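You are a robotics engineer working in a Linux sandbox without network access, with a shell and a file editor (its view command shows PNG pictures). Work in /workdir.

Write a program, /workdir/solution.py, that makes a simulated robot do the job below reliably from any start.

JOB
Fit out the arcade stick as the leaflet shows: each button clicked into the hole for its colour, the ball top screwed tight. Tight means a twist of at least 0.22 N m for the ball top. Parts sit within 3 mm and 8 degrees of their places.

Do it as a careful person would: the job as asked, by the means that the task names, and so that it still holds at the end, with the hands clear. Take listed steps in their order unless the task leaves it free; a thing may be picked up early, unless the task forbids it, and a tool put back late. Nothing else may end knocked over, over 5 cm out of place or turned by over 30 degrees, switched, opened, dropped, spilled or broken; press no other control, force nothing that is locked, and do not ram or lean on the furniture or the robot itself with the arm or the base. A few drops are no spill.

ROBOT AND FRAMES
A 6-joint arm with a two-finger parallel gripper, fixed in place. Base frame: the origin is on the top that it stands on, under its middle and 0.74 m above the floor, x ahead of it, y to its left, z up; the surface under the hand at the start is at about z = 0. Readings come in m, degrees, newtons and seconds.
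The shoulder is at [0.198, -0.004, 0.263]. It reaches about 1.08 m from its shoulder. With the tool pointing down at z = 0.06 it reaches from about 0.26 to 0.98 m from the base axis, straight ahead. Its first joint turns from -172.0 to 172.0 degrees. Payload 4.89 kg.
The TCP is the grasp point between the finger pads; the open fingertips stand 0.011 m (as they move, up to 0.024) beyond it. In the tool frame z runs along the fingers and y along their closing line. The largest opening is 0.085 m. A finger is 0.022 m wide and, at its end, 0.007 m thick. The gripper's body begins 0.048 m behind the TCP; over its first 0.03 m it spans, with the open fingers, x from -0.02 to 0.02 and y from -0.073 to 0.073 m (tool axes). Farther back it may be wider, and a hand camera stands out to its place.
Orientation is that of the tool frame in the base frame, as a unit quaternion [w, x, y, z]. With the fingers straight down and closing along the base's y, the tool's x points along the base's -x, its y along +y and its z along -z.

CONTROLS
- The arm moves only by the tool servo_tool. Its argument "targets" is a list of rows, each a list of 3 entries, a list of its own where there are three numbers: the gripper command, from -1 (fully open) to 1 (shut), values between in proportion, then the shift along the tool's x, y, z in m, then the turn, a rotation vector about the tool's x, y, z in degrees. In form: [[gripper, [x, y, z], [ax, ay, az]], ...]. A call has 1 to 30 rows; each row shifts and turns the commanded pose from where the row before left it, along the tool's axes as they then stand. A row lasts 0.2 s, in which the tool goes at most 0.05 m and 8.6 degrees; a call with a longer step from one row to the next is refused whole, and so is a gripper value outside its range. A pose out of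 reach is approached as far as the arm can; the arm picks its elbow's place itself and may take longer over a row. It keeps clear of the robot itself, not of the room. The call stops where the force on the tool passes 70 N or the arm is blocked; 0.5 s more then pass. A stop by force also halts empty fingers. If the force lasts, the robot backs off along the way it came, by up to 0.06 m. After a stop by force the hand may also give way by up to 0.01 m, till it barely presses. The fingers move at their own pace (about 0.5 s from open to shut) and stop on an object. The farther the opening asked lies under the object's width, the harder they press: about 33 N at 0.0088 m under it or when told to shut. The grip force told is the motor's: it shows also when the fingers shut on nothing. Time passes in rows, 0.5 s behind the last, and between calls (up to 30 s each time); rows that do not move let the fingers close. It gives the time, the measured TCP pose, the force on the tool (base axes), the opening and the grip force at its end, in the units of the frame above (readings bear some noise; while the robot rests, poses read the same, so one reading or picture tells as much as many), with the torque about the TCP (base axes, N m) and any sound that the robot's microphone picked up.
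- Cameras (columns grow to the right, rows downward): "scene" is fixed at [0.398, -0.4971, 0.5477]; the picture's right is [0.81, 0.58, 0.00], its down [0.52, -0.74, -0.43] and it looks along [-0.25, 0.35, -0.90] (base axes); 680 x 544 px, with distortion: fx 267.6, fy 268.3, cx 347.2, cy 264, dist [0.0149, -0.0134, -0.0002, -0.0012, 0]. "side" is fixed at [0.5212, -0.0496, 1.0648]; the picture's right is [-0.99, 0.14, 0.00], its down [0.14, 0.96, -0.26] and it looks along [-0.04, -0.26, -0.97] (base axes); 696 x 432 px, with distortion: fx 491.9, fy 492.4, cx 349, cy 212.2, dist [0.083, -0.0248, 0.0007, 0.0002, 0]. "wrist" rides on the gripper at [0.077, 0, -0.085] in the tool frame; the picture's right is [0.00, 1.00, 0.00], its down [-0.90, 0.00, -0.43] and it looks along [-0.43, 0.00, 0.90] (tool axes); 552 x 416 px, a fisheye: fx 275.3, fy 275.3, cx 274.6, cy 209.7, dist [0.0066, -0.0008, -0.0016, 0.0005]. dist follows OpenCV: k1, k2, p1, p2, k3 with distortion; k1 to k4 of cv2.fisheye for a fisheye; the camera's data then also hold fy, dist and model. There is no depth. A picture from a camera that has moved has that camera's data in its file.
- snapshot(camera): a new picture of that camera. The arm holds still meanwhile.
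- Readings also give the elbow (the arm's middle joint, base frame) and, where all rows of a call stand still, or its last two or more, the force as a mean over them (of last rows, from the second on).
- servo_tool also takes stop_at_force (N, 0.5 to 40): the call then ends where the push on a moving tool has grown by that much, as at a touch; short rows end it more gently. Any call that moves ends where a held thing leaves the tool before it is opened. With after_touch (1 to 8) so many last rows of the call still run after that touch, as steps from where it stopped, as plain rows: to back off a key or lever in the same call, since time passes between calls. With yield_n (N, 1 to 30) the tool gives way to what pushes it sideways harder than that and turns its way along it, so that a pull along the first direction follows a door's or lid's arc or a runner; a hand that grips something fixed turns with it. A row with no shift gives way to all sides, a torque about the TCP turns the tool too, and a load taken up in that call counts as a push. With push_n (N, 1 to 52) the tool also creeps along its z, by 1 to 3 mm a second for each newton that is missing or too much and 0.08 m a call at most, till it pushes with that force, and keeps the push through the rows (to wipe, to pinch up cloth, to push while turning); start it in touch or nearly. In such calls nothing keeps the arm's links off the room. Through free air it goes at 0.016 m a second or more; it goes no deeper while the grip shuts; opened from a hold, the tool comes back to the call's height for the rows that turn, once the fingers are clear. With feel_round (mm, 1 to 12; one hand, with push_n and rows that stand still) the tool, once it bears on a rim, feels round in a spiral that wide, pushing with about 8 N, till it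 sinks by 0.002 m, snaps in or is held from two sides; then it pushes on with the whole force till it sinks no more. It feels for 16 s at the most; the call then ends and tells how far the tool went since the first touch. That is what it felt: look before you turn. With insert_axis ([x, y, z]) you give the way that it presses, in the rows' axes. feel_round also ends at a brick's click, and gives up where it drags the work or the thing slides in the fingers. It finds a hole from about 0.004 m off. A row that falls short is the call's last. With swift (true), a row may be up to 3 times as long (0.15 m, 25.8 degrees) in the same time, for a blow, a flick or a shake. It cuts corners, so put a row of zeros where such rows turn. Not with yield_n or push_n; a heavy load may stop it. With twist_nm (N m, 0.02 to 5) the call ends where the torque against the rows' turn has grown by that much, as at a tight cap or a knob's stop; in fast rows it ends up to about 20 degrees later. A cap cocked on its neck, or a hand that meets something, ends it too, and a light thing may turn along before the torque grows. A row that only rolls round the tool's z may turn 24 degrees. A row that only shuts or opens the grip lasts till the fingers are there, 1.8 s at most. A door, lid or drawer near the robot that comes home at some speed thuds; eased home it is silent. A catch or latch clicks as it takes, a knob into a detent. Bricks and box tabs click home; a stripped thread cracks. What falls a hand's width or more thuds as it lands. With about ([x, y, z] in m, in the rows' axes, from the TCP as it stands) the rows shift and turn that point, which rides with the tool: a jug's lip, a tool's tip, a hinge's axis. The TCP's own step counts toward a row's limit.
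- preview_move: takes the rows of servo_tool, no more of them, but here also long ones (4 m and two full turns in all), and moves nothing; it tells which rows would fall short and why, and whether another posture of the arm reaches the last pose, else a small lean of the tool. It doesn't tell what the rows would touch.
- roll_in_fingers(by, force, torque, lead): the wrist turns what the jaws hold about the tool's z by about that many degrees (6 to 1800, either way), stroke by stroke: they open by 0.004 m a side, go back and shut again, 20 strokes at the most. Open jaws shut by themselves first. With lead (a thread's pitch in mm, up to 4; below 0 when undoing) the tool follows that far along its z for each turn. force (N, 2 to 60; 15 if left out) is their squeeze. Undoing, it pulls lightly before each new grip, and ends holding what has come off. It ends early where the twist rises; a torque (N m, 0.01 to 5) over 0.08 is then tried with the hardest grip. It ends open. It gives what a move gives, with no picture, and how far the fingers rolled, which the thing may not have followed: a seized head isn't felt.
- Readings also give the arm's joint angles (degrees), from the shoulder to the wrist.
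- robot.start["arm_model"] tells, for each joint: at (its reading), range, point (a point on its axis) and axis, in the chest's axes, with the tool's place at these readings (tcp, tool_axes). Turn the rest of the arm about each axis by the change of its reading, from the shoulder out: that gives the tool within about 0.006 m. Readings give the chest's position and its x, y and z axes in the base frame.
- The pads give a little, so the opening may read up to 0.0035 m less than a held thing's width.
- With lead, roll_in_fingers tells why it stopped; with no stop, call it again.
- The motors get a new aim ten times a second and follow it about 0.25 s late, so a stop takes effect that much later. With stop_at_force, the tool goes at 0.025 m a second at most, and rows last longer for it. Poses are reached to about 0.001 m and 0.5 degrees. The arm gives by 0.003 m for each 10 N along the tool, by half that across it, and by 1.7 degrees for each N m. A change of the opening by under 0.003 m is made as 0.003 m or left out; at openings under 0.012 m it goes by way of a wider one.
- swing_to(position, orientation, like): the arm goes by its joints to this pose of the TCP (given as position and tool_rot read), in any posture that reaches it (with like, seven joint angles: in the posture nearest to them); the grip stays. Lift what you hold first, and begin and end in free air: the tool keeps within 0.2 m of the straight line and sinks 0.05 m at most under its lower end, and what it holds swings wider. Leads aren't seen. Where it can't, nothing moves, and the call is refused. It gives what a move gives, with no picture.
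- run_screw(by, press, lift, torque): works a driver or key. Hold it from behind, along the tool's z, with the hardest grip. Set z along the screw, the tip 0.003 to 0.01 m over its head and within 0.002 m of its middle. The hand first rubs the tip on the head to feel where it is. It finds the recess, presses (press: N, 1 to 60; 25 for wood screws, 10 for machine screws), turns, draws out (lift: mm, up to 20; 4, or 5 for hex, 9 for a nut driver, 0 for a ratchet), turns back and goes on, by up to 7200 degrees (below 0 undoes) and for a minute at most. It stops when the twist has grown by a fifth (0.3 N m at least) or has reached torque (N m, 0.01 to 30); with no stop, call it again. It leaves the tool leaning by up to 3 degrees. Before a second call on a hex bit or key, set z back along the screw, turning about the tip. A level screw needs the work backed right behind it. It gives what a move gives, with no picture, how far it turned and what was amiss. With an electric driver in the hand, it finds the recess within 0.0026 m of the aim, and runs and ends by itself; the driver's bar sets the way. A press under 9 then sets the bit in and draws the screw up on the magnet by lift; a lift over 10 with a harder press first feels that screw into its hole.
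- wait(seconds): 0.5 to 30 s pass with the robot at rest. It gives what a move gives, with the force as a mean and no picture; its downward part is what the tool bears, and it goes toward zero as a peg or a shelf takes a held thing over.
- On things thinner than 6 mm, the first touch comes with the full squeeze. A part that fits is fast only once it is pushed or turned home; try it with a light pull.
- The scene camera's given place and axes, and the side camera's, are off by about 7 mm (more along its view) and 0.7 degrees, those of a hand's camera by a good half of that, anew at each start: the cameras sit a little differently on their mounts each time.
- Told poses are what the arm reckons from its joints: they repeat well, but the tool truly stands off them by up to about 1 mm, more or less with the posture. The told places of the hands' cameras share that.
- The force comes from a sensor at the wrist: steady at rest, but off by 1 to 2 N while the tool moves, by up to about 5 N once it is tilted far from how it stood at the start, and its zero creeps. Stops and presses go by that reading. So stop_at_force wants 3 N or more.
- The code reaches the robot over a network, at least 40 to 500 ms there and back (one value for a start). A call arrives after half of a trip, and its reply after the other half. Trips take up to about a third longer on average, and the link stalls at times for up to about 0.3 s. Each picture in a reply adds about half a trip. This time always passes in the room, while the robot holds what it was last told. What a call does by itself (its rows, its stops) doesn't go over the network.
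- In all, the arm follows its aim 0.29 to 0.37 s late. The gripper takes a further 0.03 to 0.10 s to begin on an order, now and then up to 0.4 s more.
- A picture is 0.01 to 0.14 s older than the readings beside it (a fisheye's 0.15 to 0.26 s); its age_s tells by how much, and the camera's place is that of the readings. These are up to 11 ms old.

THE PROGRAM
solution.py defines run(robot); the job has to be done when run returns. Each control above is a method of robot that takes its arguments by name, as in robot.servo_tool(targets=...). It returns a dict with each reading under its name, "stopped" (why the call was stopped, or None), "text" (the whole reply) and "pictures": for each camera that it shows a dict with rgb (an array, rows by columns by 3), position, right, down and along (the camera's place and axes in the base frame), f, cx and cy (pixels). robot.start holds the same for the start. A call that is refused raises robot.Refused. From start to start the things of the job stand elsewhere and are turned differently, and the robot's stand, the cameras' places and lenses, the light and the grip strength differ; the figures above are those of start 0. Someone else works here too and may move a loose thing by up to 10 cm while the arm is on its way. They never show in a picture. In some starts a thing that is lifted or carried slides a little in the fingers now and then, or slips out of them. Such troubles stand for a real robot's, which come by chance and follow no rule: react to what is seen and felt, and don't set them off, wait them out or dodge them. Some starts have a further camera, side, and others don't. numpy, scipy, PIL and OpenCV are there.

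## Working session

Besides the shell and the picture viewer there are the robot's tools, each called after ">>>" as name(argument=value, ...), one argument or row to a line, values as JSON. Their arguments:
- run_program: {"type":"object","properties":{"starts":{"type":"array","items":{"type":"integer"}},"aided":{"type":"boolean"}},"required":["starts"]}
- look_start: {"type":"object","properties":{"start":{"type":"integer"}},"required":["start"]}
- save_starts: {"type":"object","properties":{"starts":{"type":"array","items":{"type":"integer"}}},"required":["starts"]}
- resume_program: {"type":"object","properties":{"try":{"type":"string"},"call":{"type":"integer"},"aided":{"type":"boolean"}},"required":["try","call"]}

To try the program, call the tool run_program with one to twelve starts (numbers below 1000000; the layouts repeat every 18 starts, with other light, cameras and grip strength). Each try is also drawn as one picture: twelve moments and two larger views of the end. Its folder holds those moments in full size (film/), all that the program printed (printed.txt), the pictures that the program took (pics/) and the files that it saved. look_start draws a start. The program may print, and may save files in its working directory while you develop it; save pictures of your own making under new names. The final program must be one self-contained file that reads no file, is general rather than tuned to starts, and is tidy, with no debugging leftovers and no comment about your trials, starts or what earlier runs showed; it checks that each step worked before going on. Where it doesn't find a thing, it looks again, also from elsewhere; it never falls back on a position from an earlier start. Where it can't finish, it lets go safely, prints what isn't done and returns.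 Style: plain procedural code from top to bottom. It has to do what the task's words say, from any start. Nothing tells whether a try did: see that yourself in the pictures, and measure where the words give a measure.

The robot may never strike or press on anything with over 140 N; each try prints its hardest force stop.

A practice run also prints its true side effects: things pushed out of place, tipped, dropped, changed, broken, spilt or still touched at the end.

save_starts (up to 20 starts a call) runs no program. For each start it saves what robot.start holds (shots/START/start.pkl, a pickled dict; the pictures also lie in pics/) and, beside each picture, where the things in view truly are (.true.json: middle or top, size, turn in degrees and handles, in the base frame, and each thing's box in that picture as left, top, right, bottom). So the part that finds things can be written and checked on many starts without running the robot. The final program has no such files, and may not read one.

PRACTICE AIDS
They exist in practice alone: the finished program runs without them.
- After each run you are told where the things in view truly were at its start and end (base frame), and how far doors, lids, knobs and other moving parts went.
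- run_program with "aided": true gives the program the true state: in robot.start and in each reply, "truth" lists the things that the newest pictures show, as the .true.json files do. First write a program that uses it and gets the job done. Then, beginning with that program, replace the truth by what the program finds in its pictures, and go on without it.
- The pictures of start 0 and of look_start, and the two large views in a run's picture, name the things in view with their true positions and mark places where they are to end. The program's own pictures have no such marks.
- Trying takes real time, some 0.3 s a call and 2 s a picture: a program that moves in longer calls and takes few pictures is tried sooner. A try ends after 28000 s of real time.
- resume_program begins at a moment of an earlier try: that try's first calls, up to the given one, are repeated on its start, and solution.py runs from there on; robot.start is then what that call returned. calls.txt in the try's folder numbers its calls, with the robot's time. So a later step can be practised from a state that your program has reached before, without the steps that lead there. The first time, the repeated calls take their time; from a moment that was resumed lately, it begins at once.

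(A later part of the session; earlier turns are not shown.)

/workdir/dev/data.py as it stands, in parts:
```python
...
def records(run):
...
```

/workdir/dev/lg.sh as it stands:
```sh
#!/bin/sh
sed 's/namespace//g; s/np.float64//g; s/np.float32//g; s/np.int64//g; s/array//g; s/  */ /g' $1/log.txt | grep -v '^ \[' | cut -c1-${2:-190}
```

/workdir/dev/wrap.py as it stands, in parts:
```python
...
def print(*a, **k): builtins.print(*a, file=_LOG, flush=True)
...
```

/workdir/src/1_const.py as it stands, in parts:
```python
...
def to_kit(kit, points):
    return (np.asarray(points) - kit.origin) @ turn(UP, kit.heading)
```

```bash
cd /workdir; cat src/4_camera.py src/5_case.py
```

```text
# ---------------------------------------------------------------- pictures

def make_view(picture):
    left, _, right = np.linalg.svd(np.column_stack([picture["right"], picture["down"], picture["along"]]))
    rgb = np.ascontiguousarray(picture["rgb"][..., :3]).astype(np.float32) / 255
    return SimpleNamespace(rgb=rgb, light=rgb ** 2.2, maps={}, p=np.array(picture["position"]), axes=left @ right,
                           focal=np.array([picture["f"], picture.get("fy", picture["f"])]),
                           centre=np.array([picture["cx"], picture["cy"]]),
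                           dist=np.append(picture.get("dist", []), np.zeros(5)), fisheye=picture.get("model") == "fisheye")


def place_camera(view, mount):
    """Corrects a wrist view's told place and axes by what is known of the camera's mount."""
    view.p = view.told_p + mount.offset + view.tool_axes @ mount.shift
    view.axes = view.told_axes @ Rotation.from_rotvec(mount.spin).as_matrix()
    return view


def unhidden(view):
    """An image that is 1 where the wrist camera sees the room, and 0 on the hand and outside the lens's circle."""
    free = np.zeros(view.rgb.shape[:2], np.uint8)
    cv2.circle(free, view.centre.astype(int), int(1.02 * view.focal[0]), 1, -1)
    balls = hand_balls(view.opening)
    balls = balls[balls[:, 0] < 0.02]
    middles = view.tool_p + balls[:, :3] @ view.tool_axes.T
    for middle, radius in zip(middles, balls[:, 3] + 0.002):
        outline = middle + radius * circle(12) @ frame_along(unit(middle - view.p)).T
        cv2.fillConvexPoly(free, project(view, outline).astype(np.int32), 0)
    return cv2.morphologyEx(free, cv2.MORPH_OPEN, np.ones((25, 25))).astype(np.float32)


def look(job):
    """A picture from the wrist camera. The camera's told place also gives the steadiest reading of the tool's place."""
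    view = make_view(job.robot.snapshot(camera="wrist")["pictures"]["wrist"])
    view.told_p, view.told_axes = view.p, view.axes
    view.tool_p, view.tool_axes, view.opening = job.p, job.axes, job.reading["opening"]
    view.free = unhidden(place_camera(view, job.mount))
    job.p = view.told_p + job.mount.offset - job.axes @ job.mount.eye
    return view


def project(view, points):
    v = (points - view.p) @ view.axes
    k = view.dist
    if view.fisheye:
        r = np.hypot(v[..., 0], v[..., 1]) + 1e-12
        t = np.arctan2(r, v[..., 2])
        flat = v[..., :2] * (t * np.polyval([k[3], k[2], k[1], k[0], 1], t * t) / r)[..., None]
    else:
        flat = np.clip(v[..., :2] / np.maximum(v[..., 2:], 1e-6), -2, 2)
        flat = flat * np.polyval([k[4], k[1], k[0], 1], np.minimum(dot(flat, flat), 3))[..., None]
    return flat * view.focal + view.centre


def rays(view, pixels):
    """Unit directions, in the base frame, of a wrist view's pixels."""
    flat = (pixels - view.centre) / view.focal
    r = np.linalg.norm(flat, axis=-1, keepdims=True) + 1e-12
    t = r
    for _ in range(4):
        t = r / np.polyval([*view.dist[3::-1], 1], t * t)
    return np.concatenate([flat / r * np.sin(t), np.cos(t)], -1) @ view.axes.T


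def sample(image, pixels, smooth=False):
    """Image values at a two-dimensional array of pixel places; zero outside the image."""
    return cv2.remap(image, pixels.astype(np.float32), None, cv2.INTER_CUBIC if smooth else cv2.INTER_LINEAR)


def ramp(value, zero, one):
    return np.clip((value - zero) / (one - zero), 0, 1)


def plan_grid(middle, half, cell):
    """Points of a level square grid; columns run along x and rows along y."""
    steps = np.arange(-half, half + cell / 2, cell)
    x, y = np.meshgrid(steps, steps)
    return np.stack([x, y, 0 * x], -1) + middle


def camera_pose(job, target, heading, pitch, distance):
    """The tool pose from which the wrist camera looks at a target."""
    axes = tool_axes(heading, pitch)
    return target - distance * (axes @ job.mount.gaze) - axes @ job.mount.eye, axes


def in_sight(job, eyes, target, ignore=()):
    """For each eye: is the line to the target free of known things?"""
    along = target + unit(eyes - target)[:, None] * np.linspace(0.012, 0.16, 16)[:, None]
    return room_distance(job, along, ignore).min(1) > 0.008


def go_and_look(job, target, distances, pitches, earlier=(), ignore=()):
    """Looks at a target from a free station close at hand, from another side than the earlier views. None if there is none."""
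    poses = [camera_pose(job, target, heading, pitch, distance)
             for heading in range(0, 360, 20) for pitch in pitches for distance in distances]
    p, axes = np.array([pose[0] for pose in poses]), np.array([pose[1] for pose in poses])
    eyes = p + axes @ job.mount.eye
    cost = np.abs(joints_for(p, axes) - joints_for(job.p, job.axes)).max(1) - 8.0 * in_sight(job, eyes, target, ignore)
    cost += np.tile(np.add.outer(0.5 * np.arange(len(pitches)), 0.7 * np.arange(len(distances))).ravel(), 18)
    for view in earlier:
        cost += 6 * ramp(angle_between(unit(eyes - target), unit(view.p - target)), 55, 0)
    cost[clearance(job, p, axes, job.reading["opening"]) < 0.015] = np.inf
    for i in np.argsort(cost)[:5]:
        if np.isfinite(cost[i]) and travel(job, p[i], axes[i]):
            return look(job)
    return None


# ---------------------------------------------------------------- finding the case and calibrating the wrist camera

def board_guesses(pictures):
    """Likely middles of the green board, best first."""
    grid = plan_grid(np.array([0.0, 0.0, MAT_Z]), 1.3, 0.01)
    green, seen = np.zeros(grid.shape[:2], np.float32), np.zeros(grid.shape[:2], np.float32)
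    for picture in pictures:
        view = make_view(picture)
        hue, saturation, value = cv2.split(cv2.cvtColor(cv2.blur(view.rgb, (3, 3)), cv2.COLOR_RGB2HSV))
        pixels = project(view, grid)
        green += sample(ramp(np.abs(hue - 135), 45, 35) * ramp(saturation, 0.15, 0.25) * ramp(value, 0.08, 0.15), pixels)
        seen += sample(ramp(value, 0.08, 0.15), pixels)
    green /= np.maximum(seen, 1)
    best = np.full(green.shape, -np.inf)
    for heading in range(0, 180, 10):
        x, y, _ = np.moveaxis(np.abs(plan_grid(np.zeros(3), 0.45, 0.01) @ turn(UP, heading)), -1, 0)
        on_board, on_case = (x < BOARD_HALF[0]) & (y < BOARD_HALF[1]), (x < CASE_HALF[0]) & (y < CASE_HALF[1])
        pattern = np.where(on_case, -1.0, np.where(on_board, 1.0, -0.5 * ((x < 0.40) & (y < 0.20))))
        best = np.maximum(best, cv2.filter2D(green, -1, pattern.astype(np.float32), borderType=cv2.BORDER_CONSTANT))
    guesses = []
    while best.max() > 100 and len(guesses) < 3:
        guesses.append(grid[np.unravel_index(best.argmax(), best.shape)])
        best[np.linalg.norm(grid - guesses[-1], axis=-1) < 0.3] = 0
    return guesses


def match_holes(view, middle, half, headings):
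    """The kit frame whose eight holes best match dark discs in a view, and how clear the match is."""
    cell = 0.0015
    grid = plan_grid(middle, half + 0.14, cell)
    shade = np.log(sample(view.rgb.mean(2), project(view, grid)) + 0.05)
    r = np.linalg.norm(plan_grid(np.zeros(3), 0.021, cell), axis=-1)
    disc, ring = (r < 0.0135).astype(np.float32), ((r > 0.0165) & (r < 0.020)).astype(np.float32)
    dark = np.clip(cv2.filter2D(shade, -1, ring / ring.sum() - disc / disc.sum()), -0.2, 1.5)
    dark = np.sign(dark) * np.sqrt(np.abs(dark))
    edge, best, kit = round(0.14 / cell), -np.inf, None
    size = len(grid) - 2 * edge
    for heading in headings:
        shifts = np.round(HOLES @ turn(UP, heading).T / cell).astype(int) + edge
        score = np.mean([dark[j:j + size, i:i + size] for i, j, _ in shifts], axis=0)
        if score.max() > best:
            j, i = np.unravel_index(score.argmax(), score.shape)
            best, kit = score.max(), SimpleNamespace(origin=grid[j + edge, i + edge] - PANEL_Z * UP, heading=float(heading))
    return kit, best


def find_case(job):
    """Looks for the case where the fixed cameras suggest, then all round the robot."""
    fixed = [picture for name, picture in job.robot.start["pictures"].items() if name != "wrist"]
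    bearing = np.degrees(np.arctan2(job.p[1], job.p[0]))
    sweep = [turn(UP, a) @ [0.55, 0, 0] for a in sorted(range(-105, 106, 35), key=lambda a: abs(a - bearing))]
    move_straight(job, np.array([*job.p[:2], 0.36]))
    for place in board_guesses(fixed) + sweep:
        flat = place * [1, 1, 0]
        above = unit(flat) * np.clip(np.linalg.norm(flat) - 0.05, 0.40, 0.65) + 0.36 * UP
        nearest = min(np.linalg.norm((job.p + t * (above - job.p))[:2]) for t in np.linspace(0, 1, 11))
        way = (line if nearest > 0.36 else arc)(job.aim_p, job.aim_axes, above, job.aim_axes)
        follow(job, way + way[-1:])
        kit, score = match_holes(look(job), flat + PANEL_Z * UP, 0.25, np.arange(0, 360, 3))
        if score > 0.65:
            return kit
    raise Setback("the case was not found")


def hole_edges(view, kit, holes, reach):
    """Pixels on the rims of empty holes, with the index of the hole for each."""
    offsets = np.linspace(-reach, reach, 41)
    spokes = circle(32)[:, None] * (HOLE_RADIUS + offsets)[:, None]
    pixels = project(view, from_kit(kit, HOLES[holes, None, None] + spokes)).reshape(-1, len(offsets), 2)
    rise = cv2.blur(np.gradient(sample(view.light.mean(2), pixels, smooth=True), axis=1), (5, 1))
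    peak = rise.argmax(1)
    good = (peak > 0) & (peak < len(offsets) - 1) & (rise.max(1) > 0.15 * np.median(rise.max(1)))
    good &= sample(view.free, pixels).min(1) > 0.5
    return pixels[np.arange(len(peak)), peak][good], np.repeat(holes, 32)[good]


def rim_misses(view, kit, pixels, holes):
    """How far outside their holes' rims the pixels' rays meet the panel."""
    direction = rays(view, pixels)
    hits = view.p + direction * ((kit.origin[2] + PANEL_Z - view.p[2]) / direction[:, 2:])
    return np.linalg.norm(to_kit(kit, hits) - HOLES[holes], axis=1) - HOLE_RADIUS


def fit_mount(views, kit, gaze):
    """Fits the kit frame and the camera's mount to the holes in several views. Also gives the typical miss in pixels."""
    offset, eye = np.split(np.linalg.lstsq(np.vstack([np.hstack([np.eye(3), -view.tool_axes]) for view in views]),
                                           np.concatenate([view.tool_p - view.told_p for view in views]), rcond=None)[0], 2)
    mount = SimpleNamespace(eye=eye, gaze=gaze, offset=offset)

    def unpack(x):
        mount.shift, mount.spin = x[:3], x[3:6]
        for view in views:
            place_camera(view, mount)
        return SimpleNamespace(origin=kit.origin + x[6:9], heading=kit.heading + np.degrees(x[9]))

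    def misses(x, edges):
        frame = unpack(x)
        rims = [(rim_misses(view, frame, *edge) - x[10]) * view.focal[0] / np.linalg.norm(view.p - from_kit(frame, HOLES[6]))
                for view, edge in zip(views, edges)]
        return np.concatenate([np.concatenate(rims) / 0.3, x[:3] / 0.004, x[3:6] / 0.007])

    x = np.zeros(11)
    unpack(x)
    seen = [match_holes(view, from_kit(kit, PANEL_Z * UP), 0.03, kit.heading + np.arange(-4, 4.1, 1))[0] for view in views]
    edges = [hole_edges(view, own, np.arange(8), 0.004) for view, own in zip(views, seen)]
    for reach in (0.003, 0.002, 0.0015, None):
        fit = least_squares(misses, x, args=(edges,), loss="soft_l1", x_scale=1e-3)
        x = fit.x
        if reach:
            edges = [hole_edges(view, unpack(x), np.arange(8), reach) for view in views]
    return unpack(x), mount, np.median(np.abs(fit.fun)) * 0.3


def calibrate(job, overviews):
    """Views the holes from several sides to learn where the case stands and how the camera sits on the hand."""
    views = list(overviews)
    for distance in (0.21, 0.24, 0.19):
        stations = []
        for i in range(8):
            target = from_kit(job.kit, HOLES.mean(0) + [0.04 * (i % 3 - 1), 0, 0])
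            poses = [camera_pose(job, target, job.kit.heading + 45 * i, pitch, distance) for pitch in np.roll([-15, 25], i)]
            stations += [pose for pose in poses if clearance(job, *pose, FULL_OPENING)[0] > 0.015][:1]
        stations.sort(key=lambda station: joints_for(*station)[5], reverse=bool(joints_for(job.p, job.axes)[5] > 0))
        for station in stations:
            if travel(job, *station):
                views.append(look(job))
        if len(views) >= len(overviews) + 4:
            kit, mount, miss = fit_mount(views, job.kit, job.mount.gaze)
            if miss < 0.5:
                job.kit, job.mount = kit, mount
                return
    raise Setback("the case could not be measured")


def find_leaflet(job, views):
    """Finds the leaflet's foot by the step from wood to paper along its lower edges; keeps the old one if unclear."""
    pale = [1 - cv2.cvtColor(cv2.blur(view.rgb, (3, 3)), cv2.COLOR_RGB2HSV)[..., 1] for view in views]
    slope = np.array([0, np.sin(LEAFLET_LEAN), np.cos(LEAFLET_LEAN)])
    foot = np.linspace(-0.2, 0.2, 21)[:, None] * [1, 0, 0]
    sides = np.vstack([np.linspace(0.005, 0.14, 10)[:, None] * way + [s * LEAFLET_HALF, 0, 0] for s in (-1, 1) for way in (slope, [0, 1, 0])])
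    edge, inward = np.vstack([foot, sides]), np.vstack([np.tile(slope, (len(foot), 1)), -np.sign(sides) * [1, 0, 0]])
    best = SimpleNamespace(origin=np.array([0, 0.19, 0]), heading=0.0, half=LEAFLET_HALF)
    for cell, counts, width in ((0.005, (32, 12, 8), 0.005), (0.001, (7, 7, 4), 0.002)):
        x, y = np.meshgrid(np.arange(-counts[0], counts[0] + 1), np.arange(-counts[1], counts[1] + 1))
        origins = best.origin + cell * np.column_stack([x.ravel(), y.ravel(), np.zeros(x.size)])
        headings = best.heading + 400 * cell * np.arange(-counts[2], counts[2] + 1)
        score = np.zeros((len(headings), len(origins)))
        for i, heading in enumerate(headings):
            for view, image in zip(views, pale):
                inner, outer = (project(view, from_kit(job.kit, origins[:, None] + (edge + s * inward) @ turn(UP, heading).T))
                                for s in (width, -width))
                step = np.minimum(sample(image, inner) - sample(image, outer), 0.4)
                score[i] += np.mean(step * sample(view.free, inner) * sample(view.free, outer), axis=1) / len(views)
        i, j = np.unravel_index(score.argmax(), score.shape)
        best.origin, best.heading = origins[j], headings[i]
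    if score.max() > 0.03:
        job.leaflet = best
    return score.max()  # DEV
```

```bash
cd /workdir; cat src/6_parts.py; ls runs | grep ^022
```

```text
# ---------------------------------------------------------------- measuring the loose parts

def likeness(view, colour):
    """An image that is near 1 where a view shows the colour."""
    if colour not in view.maps:
        hue, saturation, value = cv2.split(cv2.cvtColor(cv2.GaussianBlur(view.rgb, (0, 0), 0.7), cv2.COLOR_RGB2HSV))
        if colour == "white":
            like = ramp(saturation, 0.24, 0.14) * ramp(value, 0.12, 0.35)
            brightest = cv2.dilate(cv2.blur(like * value * view.free, (5, 5)), np.ones((41, 41)))
            like *= 0.35 + 0.65 * ramp(value / (brightest + 1e-3), 0.65, 0.85)
        else:
            middle, width, least = HUES[colour]
            tint = ramp(np.abs((hue - middle + 180) % 360 - 180), width + 5, width - 4)
            like = tint * ramp(saturation, least - 0.08, least + 0.08) * ramp(value, 0.04, 0.1)
            brightest = cv2.dilate(cv2.blur(like * value, (3, 3)), np.ones((15, 15)))
            gloss = tint * ramp(saturation, 0.1, 0.2) * ramp(value / (brightest + 1e-3), 0.9, 1.05)
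            like = np.maximum(like, gloss * ramp(cv2.blur(like, (11, 11)), 0.08, 0.16))
        view.maps[colour] = (like * view.free).astype(np.float32)
    return view.maps[colour]


def surface(kind, p, axis):
    """Points on each convex piece of a part."""
    return [p + np.vstack([radius * circle(40) + height * UP for radius, height in piece]) @ frame_along(axis).T
            for piece in SHAPES[kind].pieces]


def outline(view, kind, p, axis):
    """Points of a part that lie on its silhouette, their pixels, and the outward directions in the picture."""
    hulls = []
    for points in surface(kind, p, axis):
        pixels = project(view, points)
        order = cv2.convexHull(pixels.astype(np.float32), returnPoints=False)[:, 0]
        order = np.append(order, order[0])
        sides = np.diff(pixels[order], axis=0)
        hulls.append((points[order], pixels[order], unit(sides[:, ::-1] * [1, -1]), np.linalg.norm(sides, axis=1)))
    found = []
    for hull in hulls:
        points, _, normals, lengths = hull
        place = np.interp(np.linspace(0, lengths.sum(), 64, endpoint=False), np.append(0, np.cumsum(lengths)), np.arange(len(points)))
        i = place.astype(int)
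        points, normals = points[i] + (place - i)[:, None] * (points[i + 1] - points[i]), normals[i]
        pixels = project(view, points)
        outside = np.ones(len(pixels), bool)
        for other in hulls:
            if other is not hull:
                outside &= (pixels @ other[2].T - dot(other[1][:-1], other[2])).max(1) > 0.1
        found.append(np.hstack([points, pixels, normals])[outside])
    if kind == "washer":
        points = p + WASHER_BORE * circle(24) @ frame_along(axis).T
        pixels = project(view, points)
        found.append(np.hstack([points, pixels, unit(project(view, p) - pixels)]))
    return np.split(np.vstack(found), [3, 5], axis=1)


def edge_evidence(view, colour, pixels, normals, reach):
    """Along each normal, in half pixels to either side: how much it looks like the part's edge, and how steep the light is."""
    steps = np.arange(-2 * reach - 6, 2 * reach + 7) / 2
    places = pixels[:, None] + steps[:, None] * normals[:, None]
    beside = normals[:, None, ::-1] * [1, -1]
    light = np.mean([sample(view.light, places + k * beside, smooth=True) for k in (-1, 0, 1)], axis=0).clip(0)
    shade = np.log(light + 0.01)
    change = shade[:, 7:-5] - shade[:, 5:-7]
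    change = np.linalg.norm(change - 0.6 * change.mean(2, keepdims=True), axis=2)
    like = np.cumsum(sample(likeness(view, colour), places), axis=1)
    inner, outer = (like[:, 6:-6] - like[:, :-12]) / 6, (like[:, 11:-1] - like[:, 5:-7]) / 6
    evidence = 0.5 * (inner - outer) + change / (change + 0.12) * (1 - 0.7 * outer)
    steep = np.linalg.norm(light[:, 7:-5] - light[:, 5:-7], axis=2)
    return evidence, steep, sample(view.free, places).min(1) > 0.5


def peak_places(values):
    """For each row: where its peak lies, in pixels from the middle, and whether it lies inside the row."""
    top = values.argmax(1)
    i = np.clip(top, 1, values.shape[1] - 2)
    before, peak, after = (values[np.arange(len(i)), i + k] for k in (-1, 0, 1))
    between = np.clip(0.5 * (after - before) / (2 * peak - before - after + 1e-9), -1, 1)
    return (i + between - values.shape[1] // 2) / 2, top == i


def fit_outline(views, kind, colour, p, axis, slack, frame=np.eye(3), reaches=(8, 6, 4, 3, 2, 2)):
    """Moves a part's model until its silhouettes lie on the edges in the views.

    `slack` tells how far it may be expected to shift along (m) and turn about (rad) the axes of `frame`.
    """
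    moved = np.zeros(6)
    for reach in reaches:
        normal_matrix, pull = np.diag(1 / np.square(slack)), -moved / np.square(slack)
        for view in views:
            points, pixels, normals = outline(view, kind, p, axis)
            evidence, steep, seen = edge_evidence(view, colour, pixels, normals, reach)
            near = np.exp(-np.linspace(-1, 1, evidence.shape[1]) ** 2 / 3)
            miss, inside = peak_places(near * (evidence if reach > 2 else steep))
            weight = seen * inside * evidence.max(1).clip(0) ** 2 / (1 + (miss / (0.3 * reach)) ** 2) / 0.5
            motions = np.stack([0 * points + column for column in frame.T] + [np.cross(column, points - p) for column in frame.T])
            slopes = dot(project(view, points + 1e-5 * motions) - pixels, normals) / 1e-5
            normal_matrix, pull = normal_matrix + (slopes * weight) @ slopes.T, pull + (slopes * weight) @ miss
        step = np.linalg.solve(normal_matrix, pull)
        moved += step
        p, axis = p + frame @ step[:3], Rotation.from_rotvec(frame @ step[3:]).apply(axis)
    scores = []
    for view in views:
        evidence, steep, seen = edge_evidence(view, colour, *outline(view, kind, p, axis)[1:], 2)
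        agreement = evidence[:, 2:-2].max(1) / (1 + peak_places(steep)[0] ** 2)
        scores.append(agreement[seen].sum() / max(seen.sum(), 12))
    return SimpleNamespace(kind=kind, colour=colour, p=p, axis=axis, score=np.mean(scores), least=min(scores))


def floor_height(job, points):
    """The height of the table, the mat or the panel under points."""
    flat = np.abs(to_kit(job.kit, points)[..., :2])
    return job.kit.origin[2] + np.where((flat < CASE_HALF).all(-1), PANEL_Z, np.where((flat < BOARD_HALF).all(-1), MAT_Z, 0))


def clear_view(job, view, points):
    """For points: is nothing of the case or the leaflet in front of them, nor the leaflet right behind?"""
    eye, local = to_kit(job.kit, view.p), to_kit(job.kit, points)
    fall = (local - eye) / np.maximum(eye[2] - local[..., 2:], 1e-3)
    at_panel = eye + fall * (eye[2] - PANEL_Z)
    behind_case = (local[..., 2] < PANEL_Z) & (np.abs(at_panel[..., :2]) < CASE_HALF).all(-1)
    heights = np.linspace(0, LEAFLET_TOP, 12)
    on_leaflet = np.min([leaflet_distance(job.leaflet, eye + fall * (eye[2] - z)) for z in heights if z < eye[2]], axis=0) < 0.002
    return ~behind_case & ~on_leaflet


def find_blobs(job, views, colours, middle, half):
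    """Patches of the colours, of about a part's size, in a square of the work top; the clearest first."""
    cell = 0.0025
    grid = plan_grid(middle, half + 0.035, cell)
    grid[..., 2] = floor_height(job, grid) + 0.018
    pixels = [project(view, grid) for view in views]
    weights = [sample(view.free, place) * clear_view(job, view, grid) * unit(view.p - grid)[..., 2].clip(0) ** 10
               / np.linalg.norm(view.p - grid, axis=-1) ** 4 for view, place in zip(views, pixels)]
    total = np.sum(weights, axis=0) + 1e-3
    r = np.linalg.norm(plan_grid(np.zeros(3), 0.035, cell), axis=-1)
    blobs = []
    for colour in colours:
        plan = np.sum([weight * sample(likeness(view, colour), place) for view, place, weight in zip(views, pixels, weights)], axis=0) / total
        kind = "sleeve" if colour == "brass" else "button"
        patterns = [(r < SHAPES[kind].radius, np.abs(r / SHAPES[kind].radius - 1.8) < 0.25)]
        if colour == "white":
            plan = ramp(plan, 0.2, 0.9)
            patterns.append((np.abs(r - 0.0135) < 0.005, (np.abs(r - 0.027) < 0.002) | (r < 0.005)))
        score = np.max([cv2.filter2D(plan, -1, on / on.sum() - 1.5 * off / off.sum()) for on, off in patterns], axis=0)
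        score[(np.abs(grid - middle)[..., :2].max(-1) > half) | (np.linalg.norm(grid - SHOULDER, axis=-1) > FULL_REACH)] = 0
        while score.max() > 0.15:
            peak = np.unravel_index(score.argmax(), score.shape)
            blobs.append(SimpleNamespace(kind=kind, colour=colour, p=grid[peak], axis=UP, score=score[peak], measured=False, fitted=False))
            score[np.linalg.norm(grid - grid[peak], axis=-1) < 0.027] = 0
    return sorted(blobs, key=lambda blob: -blob.score)


def overview(job, stations):
    """Pictures from high above places on the work top, given in the kit frame."""
    set_opening(job, FULL_OPENING)
    views = [go_and_look(job, from_kit(job.kit, [x, y, 0]), (0.42, 0.36, 0.30), (20, 10, 35, 50)) for x, y in stations]
    return [view for view in views if view is not None]


def list_parts(job, views, half=0.5):
    """Lists the loose parts anew from overviews: of each colour the clearest patches, as many as are still wanted.

    The other patches are kept as doubts.
    """
    job.parts, job.doubts, job.listed_at = [part for part in job.parts if part.fitted], [], job.reading["time_s"]
    wanted = [colour for _, colour, _ in STEPS[len(job.parts):]]
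    blobs = find_blobs(job, views, set(wanted), job.kit.origin, half)
    for blob in blobs:
        blob.score *= 0.7 ** sum(np.linalg.norm(blob.p - place) < 0.04 for place in job.in_vain)
    for blob in sorted(blobs, key=lambda blob: -blob.score):
        if all(np.linalg.norm((blob.p - part.p)[:2]) > 0.022 for part in job.parts):
            if blob.colour in wanted:
                wanted.remove(blob.colour)
                job.parts.append(blob)
            else:
                job.doubts.append(blob)
    print("listed", [(part.colour, part.p.round(3), round(float(part.score), 2)) for part in job.parts if not part.fitted])  # DEV


def survey(job, stations, half=0.5):
    views = overview(job, stations)
    find_leaflet(job, views[:3])
    list_parts(job, views, half)


def best_fits(job, views, part, middle):
    """Fits of each kind of part with this colour, in each way it may rest, to a patch; the best first."""
    fits = []
    for kind in {kind for kind, own, _ in STEPS if own == part.colour}:
        shape = SHAPES[kind]
        axes = {"button": [UP, -UP, *circle(8)], "sleeve": [UP, *circle(12)[:6]], "washer": [UP, *unit(circle(6) + 1.4 * UP)], "ball": []}[kind]
        for axis, give in [(UP, 1e-5)] + [(axis, 0.5) for axis in axes]:
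            fit = fit_outline(views, kind, part.colour, middle - (shape.low + shape.high) / 2 * axis, axis, [0.01] * 3 + [give] * 3,
                              reaches=(12, 9, 6, 4, 3, 2, 2))
            if kind in ("sleeve", "washer") and fit.axis[2] < 0:
                fit.axis = -fit.axis
            if give < 0.1 or angle_between(fit.axis, UP) > 7:
                gap = room_distance(job, np.vstack(surface(kind, fit.p, fit.axis)), job.parts).min() * (kind in ("button", "sleeve"))
                fit.score += 0.04 * (give < 0.1) - 0.1 * ramp(abs(gap), 0.0015, 0.004)
                fits.append(fit)
    return sorted(fits, key=lambda fit: -fit.score)


def bore_direction(views, centre):
    """The direction of the ball's threaded hole, seen as a dark spot, and how clear the spot is."""
    count = 3000
    z, a = np.linspace(-1, 1, count), np.arange(count) * np.pi * (3 - np.sqrt(5))
    directions = np.column_stack([np.sqrt(1 - z * z) * np.cos(a), np.sqrt(1 - z * z) * np.sin(a), z])
    pattern = np.vstack([0.0015 * circle(6), 0.0055 * circle(12)]) - SHAPES["ball"].low * UP
    points = centre + np.array([pattern @ frame_along(direction).T for direction in directions])
    contrast, weight = np.zeros(count), np.zeros(count)
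    for view in views:
        pixels = project(view, points)
        red = np.log(sample(view.rgb[..., 0], pixels) + 0.03)
        facing = ramp(directions @ unit(view.p - centre), 0.35, 0.6) * sample(view.free, pixels).min(1)
        contrast += facing * (np.percentile(red[:, 6:], 20, axis=1) - red[:, :6].mean(1))
        weight += facing
    contrast /= np.maximum(weight, 0.7)
    return directions[contrast.argmax()], contrast.max()


def crossing(eyes, points):
    """The point nearest to the lines from the eyes through the points."""
    across = [np.eye(3) - np.outer(way, way) + 0.003 * np.eye(3) for way in unit(np.subtract(points, eyes))]
    return np.linalg.solve(sum(across), sum(matrix @ point for matrix, point in zip(across, points)))


def measure(job, part):
    """Looks at a part from two or more sides to learn its kind, place and axis. Tells whether it is there."""
    set_opening(job, FULL_OPENING)
    tried, views, patches, best = [], [], [], None
    while len(tried) < (5 if views else 1):
        pitches = (-30, -10, 5, 25, 45) if best is not None and best.kind == "ball" else (-10, 5, 25, 45, -30, 70)
        view = go_and_look(job, part.p, (0.19, 0.23, 0.28), pitches, tried, (part,))
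        if view is None:
            break
        tried.append(view)
        blobs = find_blobs(job, [view], [part.colour], part.p, 0.03)
        if not blobs:
            continue
        views.append(view)
        patches.append(blobs[0].p)
        if len(views) == 1:
            part.p, part.measured = blobs[0].p, False
            continue
        fits = best_fits(job, views, part, crossing([view.p for view in views], patches))
        best = fits[0]
        rivals = [fit.score for fit in fits if fit.kind != best.kind or angle_between(fit.axis, best.axis) > 25]
        sure = best.least > 0.5 and best.score > max(rivals, default=0) + 0.08
        if best.kind == "ball":
            bore, clearness = bore_direction(views, best.p)
            raised = best.p[2] + SHAPES["ball"].low - floor_height(job, best.p)
            print("ball", raised, bore, clearness)  # DEV
            if clearness > 0.25:
                best.axis = -bore
            elif raised > 0.0015 or job.ball_in_doubt:
                best.axis = unit((best.p - SHOULDER) * [-1, -1, 0])
            sure = sure and len(views) > 2 and (clearness > 0.25 or raised < 0.0009)
        if sure or best.score < 0.3 or len(views) == 4:
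            break
    print("measure", part.colour, len(views), best and (best.kind, best.p, best.axis, np.round([best.least] + [fit.score for fit in fits[:3]], 2)))  # DEV
    if best is None or best.score < 0.5 or best.least < 0.3:
        return False
    part.kind, part.p, part.axis, part.measured = best.kind, best.p, best.axis, True
    return True


def find_part(job, kind, colour):
    """A loose part of this kind and colour, freshly measured. Searches ever more widely."""
    for stations, half, doubts in (([], 0, 0), (NEAR_STATIONS, 0.5, 2), (NEAR_STATIONS + FAR_STATIONS, 0.7, 6)):
        if stations:
            survey(job, stations, half)
        listed = [part for part in job.parts if part.colour == colour and not part.fitted and (part.kind == kind or not part.measured)]
        listed.sort(key=lambda part: (not part.measured, (to_kit(job.kit, part.p)[0] > 0) != (kind == "button")))
        for part in listed + [blob for blob in job.doubts if blob.colour == colour][:doubts]:
            found = measure(job, part)
            job.parts = [other for other in job.parts if other.fitted or np.linalg.norm(other.p - part.p) > 0.018] + found * [part]
            if found and part.kind == kind:
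                return part
            if not found:
                job.in_vain.append(part.p)
                if not stations:
                    break
    raise Setback(f"no {colour} {kind} was found")


022_start58
022_start65
022_start66
022_start68
022_start71
022_start74
022_start75
022_start76
022_start83
022_start85
022_start86
022_start87
```

```bash
cd /workdir; dev/lg.sh runs/022_start58 230 | grep -n -E '^(The|SETBACK|plan|felt|Not done|==)' | tail -40; grep -n "out of reach" runs/022_start58/moves.txt | cut -c1-700 | head -5; cat dev/t_plan.py; cat dev/resume.py; cat dev/data.py
```

```text
72:== button white 322.5
74:plan button white 0.0 (([0.033, 0. , 0.005, 0. , 0. , 0. , 0. ]), True, 'tilt', (0.0), ([ 0.1068, -0.0173, 0.0933]), (0.0))
86:== button green 374.3
88:plan button green 86.0 (([ 0.033, 0. , 0.005, 0. , -20. , 0. , 0. ]), True, 'tilt', (65.0), ([ 0.0648, -0.0134, 0.0922]), (20.0))
89:The green button: the way to the part was not free.
90:SETBACK out of reach, approached as far as the arm can
92:== button green 391.3
94:plan button green 80.0 (([ 0.033, 0. , 0.005, 0. , -20. , 0. , 0. ]), True, 'tilt', (61.0), ([ 0.0648, -0.0134, 0.0922]), (20.0))
95:The green button: the way to the part was not free.
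96:SETBACK out of reach, approached as far as the arm can
98:== button green 409.2
100:plan button green 88.0 (([ 0.033, 0. , 0.005, 0. , -20. , 0. , 0. ]), True, 'tilt', (65.0), ([ 0.0648, -0.0134, 0.0922]), (20.0))
101:The green button: the way to the part was not free.
102:SETBACK out of reach, approached as far as the arm can
104:== button green 427.1
106:plan button green 87.0 (([ 0.033, 0. , 0.005, 0. , -20. , 0. , 0. ]), True, 'tilt', (66.0), ([ 0.0648, -0.0134, 0.0922]), (20.0))
107:The green button: the way to the part was not free.
108:SETBACK out of reach, approached as far as the arm can
110:== button green 444.0
112:plan button green 81.0 (([ 0.033, 0. , 0.005, 0. , -20. , 0. , 0. ]), True, 'tilt', (61.0), ([ 0.0648, -0.0134, 0.0922]), (20.0))
113:The green button: the way to the part was not free.
114:SETBACK out of reach, approached as far as the arm can
116:== button green 461.1
118:plan button green 89.0 (([ 0.033, 0. , 0.005, 0. , -20. , 0. , 0. ]), True, 'tilt', (65.0), ([ 0.0648, -0.0134, 0.0922]), (20.0))
119:The green button: the way to the part was not free.
120:SETBACK out of reach, approached as far as the arm can
122:== button green 478.9
124:plan button green 87.0 (([ 0.033, 0. , 0.005, 0. , -20. , 0. , 0. ]), True, 'tilt', (65.0), ([ 0.0648, -0.0134, 0.0922]), (20.0))
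125:The green button: the way to the part was not free.
126:SETBACK out of reach, approached as far as the arm can
128:== button green 496.0
130:plan button green 78.0 (([ 0.033, 0. , 0.005, 0. , -20. , 0. , 0. ]), True, 'tilt', (60.0), ([ 0.0648, -0.0134, 0.0922]), (20.0))
131:The green button: the way to the part was not free.
132:SETBACK out of reach, approached as far as the arm can
133:Not done: the green button.
134:Not done: the teal button.
135:Not done: the blue button.
136:Not done: the brass sleeve.
137:Not done: the white washer.
138:Not done: the red ball.
187:249 servo_tool 17 {} t 389.4 [0.1009, -0.5679, 0.0943] F [-0.4, -0.1, -3.8] T [0.17, -0.38, 0.01] op 0.0445 0.1 None {'out of reach, approached as far as the arm can': "row 12 (row 12: the arm would meet the robot's body; short by 0.01 m and 7.0 degrees)"}
189:251 servo_tool 6 {} t 391.3 [0.1011, -0.5679, 0.0943] F [-0.3, 0.0, -3.7] T [0.17, -0.35, 0.0] op 0.0445 0.1 None {'out of reach, approached as far as the arm can': "row 1 (row 1: the arm would meet the robot's body; short by 0.003 m and 0.0 degrees)"}
194:258 servo_tool 16 {} t 407.3 [0.0925, -0.5838, 0.1121] F [-0.3, -0.6, -4.2] T [0.25, -0.43, 0.05] op 0.0442 0.1 None {'out of reach, approached as far as the arm can': "row 12 (row 12: the arm would meet the robot's body; short by 0.006 m and 4.0 degrees)"}
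196:260 servo_tool 6 {} t 409.2 [0.0925, -0.5838, 0.1121] F [-0.5, -0.5, -4.5] T [0.25, -0.47, 0.04] op 0.0442 0.1 None {'out of reach, approached as far as the arm can': "row 1 (row 1: the arm would meet the robot's body; short by 0.004 m and 0.0 degrees)"}
201:267 servo_tool 18 {} t 425.1 [0.0924, -0.5802, 0.111] F [-0.6, -0.5, -4.4] T [0.26, -0.5, 0.04] op 0.0448 0.0 None {'out of reach, approached as far as the arm can': "row 13 (row 13: the arm would meet the robot's body; short by 0.004 m and 4.0 degrees)"}
from data import *
import time
globals().update(G)
def jobof(run,i=-1):
    r=records(run)[i]
    job=SimpleNamespace(**{k:r[k] for k in ('kit','mount','leaflet','parts','held')});job.p,job.axes=r['aim_p'],r['aim_axes'];job.held=None
    return job
def chain(job,part,seat,n=5):
    for k in range(n):
        t=time.time();plan=plan_move(job,part,seat);print('   %.1fs'%(time.time()-t))
        if plan is None or plan.direct: return plan is not None
        off=(part.p-plan.p)@plan.axes;ax=plan.axis@plan.axes
        part.p=plan.end_p+plan.end_axes@off;part.axis=plan.end_axes@ax
if __name__=='__main__':
    for run,col,step,p,ax in (('021_start58','teal',6,[0.3458,-0.4952,0.0148],[0,0,-1]),('021_start65','white',4,[0.8823,-0.1888,0.0167],[0.664,0.741,0.1]),('021_start68','teal',6,[0.139,0.034,0.016],[0.5,0.86,0.1]),('021_start68','teal',6,[0.139,0.034,0.016],[-0.5,-0.86,0.1])):
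        job=jobof('/workdir/runs/'+run)
        P=[q for q in job.parts if q.colour==col and not q.fitted and (q.measured or p)]
        if p:
            job.parts=[q for q in job.parts if q.fitted or np.linalg.norm(q.p-p)>0.03]
            part=SimpleNamespace(kind='button',colour=col,p=np.array(p),axis=unit(np.array(ax)),measured=True,fitted=False);job.parts.append(part)
        else: part=[q for q in P if q.kind=='button'][0]
        print(run,part.p,part.axis,to_kit(job.kit,part.p),job.leaflet)
        chain(job,part,from_kit(job.kit,STEPS[step][2]))
"""usage: resume.py RUN_DIR [RECORD_INDEX SNIPPET.py]; lists records or builds solution.py that starts with the job state of that record"""
from data import *
import base64
run=sys.argv[1];R=records(run)
if len(sys.argv)==2:
    for i,r in enumerate(R): print(i,'call',r['call'],r['t'],r['tag'],r['held'] and r['held'].kind+r['held'].colour,sum(p.fitted for p in r['parts']))
    sys.exit()
r=R[int(sys.argv[2])]
st={k:r[k] for k in ('kit','mount','leaflet','parts','held','aim_p','aim_axes')}
code=''.join(open(f).read() for f in sorted(glob.glob('/workdir/src/*.py')))
code+=f'''
import pickle,base64
def resumed(robot):
    job=SimpleNamespace(robot=robot,heard="",ball_in_doubt=False,doubts=[],in_vain=[],offered=False,listed_at=0,**pickle.loads(base64.b64decode({base64.b64encode(pickle.dumps(st))!r})))
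    note_reading(job,robot.start)
    job.grip=1-2*job.reading["opening"]/FULL_OPENING
    if job.held is not None:
        job.held=min(job.parts,key=lambda q:np.linalg.norm(q.p-job.held.p))
        job.grip=1-2*(2*SHAPES[job.held.kind].radius-0.010)/FULL_OPENING
    return job
'''+open(sys.argv[3]).read()+open('/workdir/dev/wrap.py').read()
open('/workdir/solution.py','w').write(code)
print('resume at call',r['call']-1,'of',run)
import sys,glob,pickle,json,cv2,numpy as np,os
sys.path.insert(0,'/workdir/dev')
from types import SimpleNamespace
np.set_printoptions(precision=4, suppress=True, linewidth=200)
def src():
    g={}
    for f in sorted(glob.glob('/workdir/src/*.py')):
        exec(compile(open(f).read(),f,'exec'),g)
    return g
G=src()
def records(run):
    if isinstance(run,int): run=glob.glob(f'/workdir/runs/{run:03d}_*')[0]
    f=open(run+'/views.pkl','rb');R=[]
    while True:
        try: R.append(pickle.load(f))
        except EOFError: break
    files=sorted(glob.glob(run+'/pics/*_wrist.png'),key=lambda s:int(os.path.basename(s).split('_')[0]))
    files=[x for x in files if int(os.path.basename(x).split('_')[0])>0]
    for r in R:
        r['file']=files[r['view']['index']] if r['view']['index']<len(files) else None; r['run']=run
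    return R
def view(r):
    v=SimpleNamespace(**r['view'])
    v.rgb=np.ascontiguousarray(cv2.imread(r['file'])[:,:,::-1]).astype(np.float32)/255
    v.light=v.rgb**2.2;v.maps={}
    v.free=G['unhidden'](v)
    return v
def bgr(x): return np.ascontiguousarray((np.clip(x,0,1)*255).astype(np.uint8)[:,:,::-1])
def runs010():
    C=pickle.load(open('/workdir/dev/cal010.pkl','rb'))
    for run,(k,m) in C.items():
        R=records(run);m=SimpleNamespace(shift=m[:3],spin=m[3:6],offset=m[6:],eye=R[0]['eye'],gaze=R[0]['gaze'])
        for r in R:
            r['kit']=k;r['mount']=m;v=SimpleNamespace(**r['view']);v.focal=v.told_focal;G['place_camera'](v,m);r['view']=vars(v)
        yield run,R

def kc(name):
    n=name.split()[0]
    return {'dust':('washer','white'),'ball':('ball','red'),'shaft':('sleeve','brass')}.get(n,('button',n))
def draw(v,part,size=90,k=3,centre=None):
    u=G['project'](v,part.p if centre is None else centre);c=cv2.resize(cv2.getRectSubPix(bgr(v.rgb),(size,size),(float(u[0]),float(u[1]))),None,fx=k,fy=k,interpolation=cv2.INTER_CUBIC)
    for q in G['outline'](v,part.kind,part.p,part.axis)[1]:
        w=(q-u+size/2)*k-0.5;cv2.circle(c,(int(round(w[0]*8)),int(round(w[1]*8))),5,(255,0,255),-1,cv2.LINE_AA,3)
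    return c
```

```bash
cd /workdir; dev/lg.sh runs/022_start65 230 | tail -80 | head -60
```

```text
plan button green 139.0 (([ 0.033, 0. , 0.005, 0. , -54. , 0. , 0. ]), False, 'tilt', (29.0), ([ 0.2772, -0.0974, 0.0428]), (54.0))
before grasp [-0.2774 -0.316 -0.0105] 0.79
in hand button [-0.1174 -0.2142 0.387 ] 2.5 0.58
in hand button [-0.4961 0.1276 0.3436] 0.7 0.86
measure green 2 ('button', ([ 0.7256, -0.4206, 0.0316]), ([0., 0., 1.]), ([0.53, 0.69, 0.48, 0.45]))
plan button green 27.0 (([ 0.033, 0. , 0.005, 0. , -10. , 0. , 0. ]), True, 'tilt', (10.0), ([ 0.0675, -0.0118, 0.093 ]), (10.0))
before grasp [-0.1432 -0.2621 -0.0018] 0.55
in hand button [ 0.6547 -0.3598 -0.9668] 1.8 0.44
in hand button [ 0.1744 -0.4175 -1.324 ] 1.9 0.65
line up [-0.5771 0.0663 -0.0679]
line up [ 0.9711 0.2016 -0.0978]
line up [-0.5295 -0.363 -0.1146]
in hand button [-0.1162 -0.4686 -1.0412] 1.8 0.79
lowered [-0.4314 0.0458 0.5401] False [0.3, 1.0, -0.4]
seat head green [0.6301 0.1822 1.3331] 0.86 1.0
touch [ 0.8207 -0.0694 0.8477]
press 20 [ 0.6207 -0.1694 -0.3523] snap

== button teal 597.0
measure teal 2 ('button', ([ 0.8223, -0.4473, 0.0239]), ([0., 0., 1.]), ([0.67, 0.78, 0.52, 0.47]))
plan button teal 47.0 (([ 0.033, 0. , 0.003, 0. , 0. , 0. , 30. ]), True, 'tilt', (0.0), ([ 0.0337, -0.0103, 0.0953]), (0.0))
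before grasp [ 0.1075 -0.2128 -0.022 ] 0.61
in hand button [-4.6017 -0.4442 4.5593] 1.5 0.66
The teal button: the part was lost in lifting.
SETBACK stopped in row 7: the held thing left the tool; the commanded pose is now the measured one

== button teal 628.3
measure teal 2 ('button', ([ 0.8496, -0.428 , 0.0172]), ([0.8088, 0.5717, 0.1374]), ([0.83, 0.83, 0.58, 0.53]))
plan button teal 217.0 (([ 0.033, 0. , 0.005, 0. , 66. , 0. , 0. ]), False, 'tilt', (19.0), ([ 0.2583, -0.1045, 0.0394]), (66.0))
before grasp [-0.383 0.0861 0.0272] 0.81
The teal button: the fingers met something.
SETBACK stopped in row 10: the force on the tool changed by as much as was asked; the commanded pose now lies on the row's line, as far along as the tool got

== button teal 653.1
measure teal 2 ('button', ([ 0.8495, -0.4277, 0.0175]), ([0.8052, 0.5783, 0.1312]), ([0.88, 0.93, 0.85, 0.6 ]))
plan button teal 222.0 (([ 0.033, 0. , 0.005, 0. , 66. , 0. , 0. ]), False, 'tilt', (19.0), ([ 0.2583, -0.1045, 0.0394]), (66.0))
before grasp [ 0.0024 0.2312 -0.0115] 0.8
The teal button: the fingers met something.
SETBACK stopped in row 8: the force on the tool changed by as much as was asked; the commanded pose now lies on the row's line, as far along as the tool got

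== button teal 676.8
measure teal 2 ('button', ([ 0.8494, -0.4276, 0.0171]), ([0.794 , 0.5923, 0.1367]), ([0.8 , 0.86, 0.72, 0.58]))
plan button teal 225.0 (([ 0.033, 0. , 0.005, 0. , 66. , 0. , 0. ]), False, 'tilt', (19.0), ([ 0.2583, -0.1045, 0.0394]), (66.0))
before grasp [-0.3039 -0.5106 0.0243] 0.84
The teal button: the fingers met something.
SETBACK stopped in row 10: the force on the tool changed by as much as was asked; the commanded pose now lies on the row's line, as far along as the tool got

== button teal 700.8
measure teal 2 ('button', ([ 0.8495, -0.4276, 0.0177]), ([0.7972, 0.5846, 0.1509]), ([0.87, 0.9 , 0.77, 0.58]))
plan button teal 224.0 (([ 0.033, 0. , 0.005, 0. , 66. , 0. , 0. ]), False, 'tilt', (18.0), ([ 0.2583, -0.1045, 0.0394]), (66.0))
before grasp [-0.0018 0.2127 0.0003] 0.85
The teal button: the fingers met something.
SETBACK stopped in row 10: the force on the tool changed by as much as was asked; the commanded pose now lies on the row's line, as far along as the tool got

== button teal 724.6
measure teal 2 ('button', ([ 0.8493, -0.4278, 0.017 ]), ([0.8015, 0.5832, 0.1323]), ([0.9 , 0.94, 0.83, 0.58]))
plan button teal 223.0 (([ 0.033, 0. , 0.005, 0. , 66. , 0. , 0. ]), False, 'tilt', (19.0), ([ 0.2583, -0.1045, 0.0394]), (66.0))
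before grasp [-0.0599 0.0575 -0.0066] 0.84
The teal button: the fingers met something.
SETBACK stopped in row 9: the force on the tool changed by as much as was asked; the commanded pose now lies on the row's line, as far along as the tool got
```

```bash
cd /workdir; grep -n "force on the tool changed" runs/022_start65/moves.txt | tail -7 | cut -c1-330; python3 - <<'E'
import sys; sys.path.insert(0,'dev')
from data import *
globals().update(G)
R=records('/workdir/runs/022_start65')
for i,r in enumerate(R):
    if r['t']>595: print(i,r['call'],r['t'],r['tag'],r['file'].split('/')[-1])
r=R[-1];print(r['kit'],r['leaflet'])
print(to_kit(r['kit'],[0.8495,-0.4277,0.0175]))
for t in r['truth']: print(t)
E
```

```text
290:385 servo_tool 10 {'stop_at_force': 4.0} t 650.0 [0.8525, -0.4223, 0.0386] F [1.4, -0.2, 3.9] T [-0.06, 0.04, -0.01] op 0.044 0.1 stopped in row 10: the force on the tool changed by as much as was asked; the commanded po {}
299:397 servo_tool 10 {'stop_at_force': 4.0} t 673.8 [0.8534, -0.4197, 0.0433] F [-0.4, -0.2, -1.7] T [-0.08, -0.03, -0.01] op 0.0448 0.1 stopped in row 8: the force on the tool changed by as much as was asked; the commanded pos {}
308:409 servo_tool 10 {'stop_at_force': 4.0} t 697.7 [0.8526, -0.422, 0.0403] F [-0.1, -0.7, -1.2] T [-0.03, -0.02, 0.0] op 0.0445 0.1 stopped in row 10: the force on the tool changed by as much as was asked; the commanded po {}
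317:421 servo_tool 10 {'stop_at_force': 4.0} t 721.5 [0.8533, -0.4216, 0.0412] F [0.7, -1.8, -1.0] T [-0.13, -0.02, 0.02] op 0.0445 0.0 stopped in row 10: the force on the tool changed by as much as was asked; the commanded po {}
326:433 servo_tool 10 {'stop_at_force': 4.0} t 745.3 [0.8528, -0.4206, 0.0421] F [1.6, -1.6, -1.8] T [-0.2, 0.05, -0.01] op 0.0445 0.1 stopped in row 9: the force on the tool changed by as much as was asked; the commanded pos {}
335:445 servo_tool 10 {'stop_at_force': 4.0} t 768.9 [0.8525, -0.4211, 0.042] F [0.8, -1.5, -2.0] T [-0.05, 0.06, -0.03] op 0.044 0.1 stopped in row 9: the force on the tool changed by as much as was asked; the commanded pos {}
344:457 servo_tool 10 {'stop_at_force': 4.0} t 793.0 [0.8534, -0.4208, 0.0418] F [0.5, -1.2, -1.5] T [-0.02, 0.08, -0.05] op 0.044 0.0 stopped in row 9: the force on the tool changed by as much as was asked; the commanded pos {}
88 359 601.9 bring/find_part/measure/go_and_look 405_wrist.png
89 361 606.2 bring/find_part/measure/go_and_look 408_wrist.png
90 364 611.3 do_step/bring/take/reach_for 411_wrist.png
91 372 623.0 run/do_step/bring/take 419_wrist.png
92 378 632.2 bring/find_part/measure/go_and_look 425_wrist.png
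93 380 636.4 bring/find_part/measure/go_and_look 427_wrist.png
94 383 645.2 do_step/bring/take/reach_for 431_wrist.png
95 390 656.8 bring/find_part/measure/go_and_look 438_wrist.png
96 392 661.1 bring/find_part/measure/go_and_look 440_wrist.png
97 395 669.4 do_step/bring/take/reach_for 443_wrist.png
98 402 680.3 bring/find_part/measure/go_and_look 451_wrist.png
99 404 684.6 bring/find_part/measure/go_and_look 453_wrist.png
100 407 693.0 do_step/bring/take/reach_for 456_wrist.png
101 414 704.3 bring/find_part/measure/go_and_look 463_wrist.png
102 416 708.5 bring/find_part/measure/go_and_look 465_wrist.png
103 419 716.9 do_step/bring/take/reach_for 469_wrist.png
104 426 728.1 bring/find_part/measure/go_and_look 476_wrist.png
105 428 732.4 bring/find_part/measure/go_and_look 478_wrist.png
106 431 740.9 do_step/bring/take/reach_for 481_wrist.png
107 438 751.9 bring/find_part/measure/go_and_look 489_wrist.png
108 440 756.2 bring/find_part/measure/go_and_look 491_wrist.png
109 443 764.4 do_step/bring/take/reach_for 494_wrist.png
110 450 775.7 bring/find_part/measure/go_and_look 501_wrist.png
111 452 780.0 bring/find_part/measure/go_and_look 503_wrist.png
112 455 788.5 do_step/bring/take/reach_for 506_wrist.png
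namespace(origin=array([ 0.5836, -0.1521, -0.0002]), heading=np.float64(315.0674474818434)) namespace(origin=array([0.001, 0.163, 0.   ]), heading=np.float64(0.0), half=0.21)
[ 0.3829 -0.0073  0.0177]
{'name': 'shaft sleeve', 'centre': [0.551, 0.066, 0.023], 'size': [0.014, 0.014, 0.029], 'yaw': -67.0, 'tilt': 0, 'foot_top_z': [0.008, 0.037]}
{'name': 'dust washer', 'centre': [0.386, 0.046, 0.02], 'size': [0.038, 0.036, 0.002], 'yaw': -45.0, 'tilt': 0, 'foot_top_z': [0.019, 0.021]}
{'name': 'red arcade button', 'centre': [0.598, -0.144, 0.054], 'size': [0.033, 0.033, 0.031], 'yaw': 73.0, 'tilt': 0, 'foot_top_z': [0.038, 0.069]}
{'name': 'orange arcade button', 'centre': [0.633, -0.159, 0.054], 'size': [0.033, 0.033, 0.031], 'yaw': -25.0, 'tilt': 0, 'foot_top_z': [0.038, 0.069]}
{'name': 'yellow arcade button', 'centre': [0.659, -0.185, 0.054], 'size': [0.033, 0.033, 0.031], 'yaw': 147.0, 'tilt': 0, 'foot_top_z': [0.038, 0.069]}
{'name': 'white arcade button', 'centre': [0.647, -0.239, 0.054], 'size': [0.033, 0.033, 0.031], 'yaw': 151.0, 'tilt': 0, 'foot_top_z': [0.038, 0.069]}
{'name': 'blue arcade button', 'centre': [0.782, -0.216, 0.023], 'size': [0.033, 0.033, 0.031], 'yaw': -40.0, 'tilt': 0, 'foot_top_z': [0.008, 0.039]}
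{'name': 'teal arcade button', 'centre': [0.842, -0.432, 0.016], 'size': [0.033, 0.033, 0.031], 'yaw': 126.0, 'tilt': 84, 'foot_top_z': [-0.005, 0.037]}
{'name': 'green arcade button', 'centre': [0.626, -0.209, 0.054], 'size': [0.033, 0.033, 0.031], 'yaw': 164.0, 'tilt': 0, 'foot_top_z': [0.038, 0.069]}
{'name': 'white arcade button', 'centre': [0.68, -0.216, 0.054], 'size': [0.033, 0.033, 0.031], 'yaw': 140.0, 'tilt': 0, 'foot_top_z': [0.038, 0.069]}
{'name': 'ball top', 'centre': [0.457, 0.085, 0.024], 'size': [0.035, 0.035, 0.032], 'yaw': 85.0, 'tilt': 0, 'foot_top_z': [0.008, 0.04]}
{'name': 'arcade stick case', 'centre': [0.583, -0.152, 0.054], 'size': [0.308, 0.208, 0.091], 'yaw': -45.0, 'tilt': 0, 'foot_top_z': [0.008, 0.099]}
{'name': 'green project board', 'centre': [0.583, -0.152, 0.012], 'size': [0.7, 0.29, 0.023], 'yaw': -45.0, 'tilt': 0, 'foot_top_z': [0.0, 0.023]}
{'name': 'leaflet', 'centre': [0.767, 0.032, 0.133], 'size': [0.42, 0.193, 0.265], 'yaw': -45.0, 'tilt': 0, 'foot_top_z': [0.0, 0.265]}
```

```bash
cd /workdir/runs/022_start65; python3 -c "
import cv2,numpy as np
a=[cv2.imread('pics/%s_wrist.png'%n) for n in ('425','427','431','443')]
cv2.imwrite('/workdir/dev/o.png',np.vstack([np.hstack(a[:2]),np.hstack(a[2:])]))"; ls; ls film
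```

```text
calls.txt
film
film.png
log.txt
moves.txt
pics
printed.txt
solution.py
views.pkl
00_0s.png
01_40s.png
02_68s.png
03_104s.png
04_148s.png
05_187s.png
06_265s.png
07_335s.png
08_467s.png
09_641s.png
10_712s.png
11_799s.png
```

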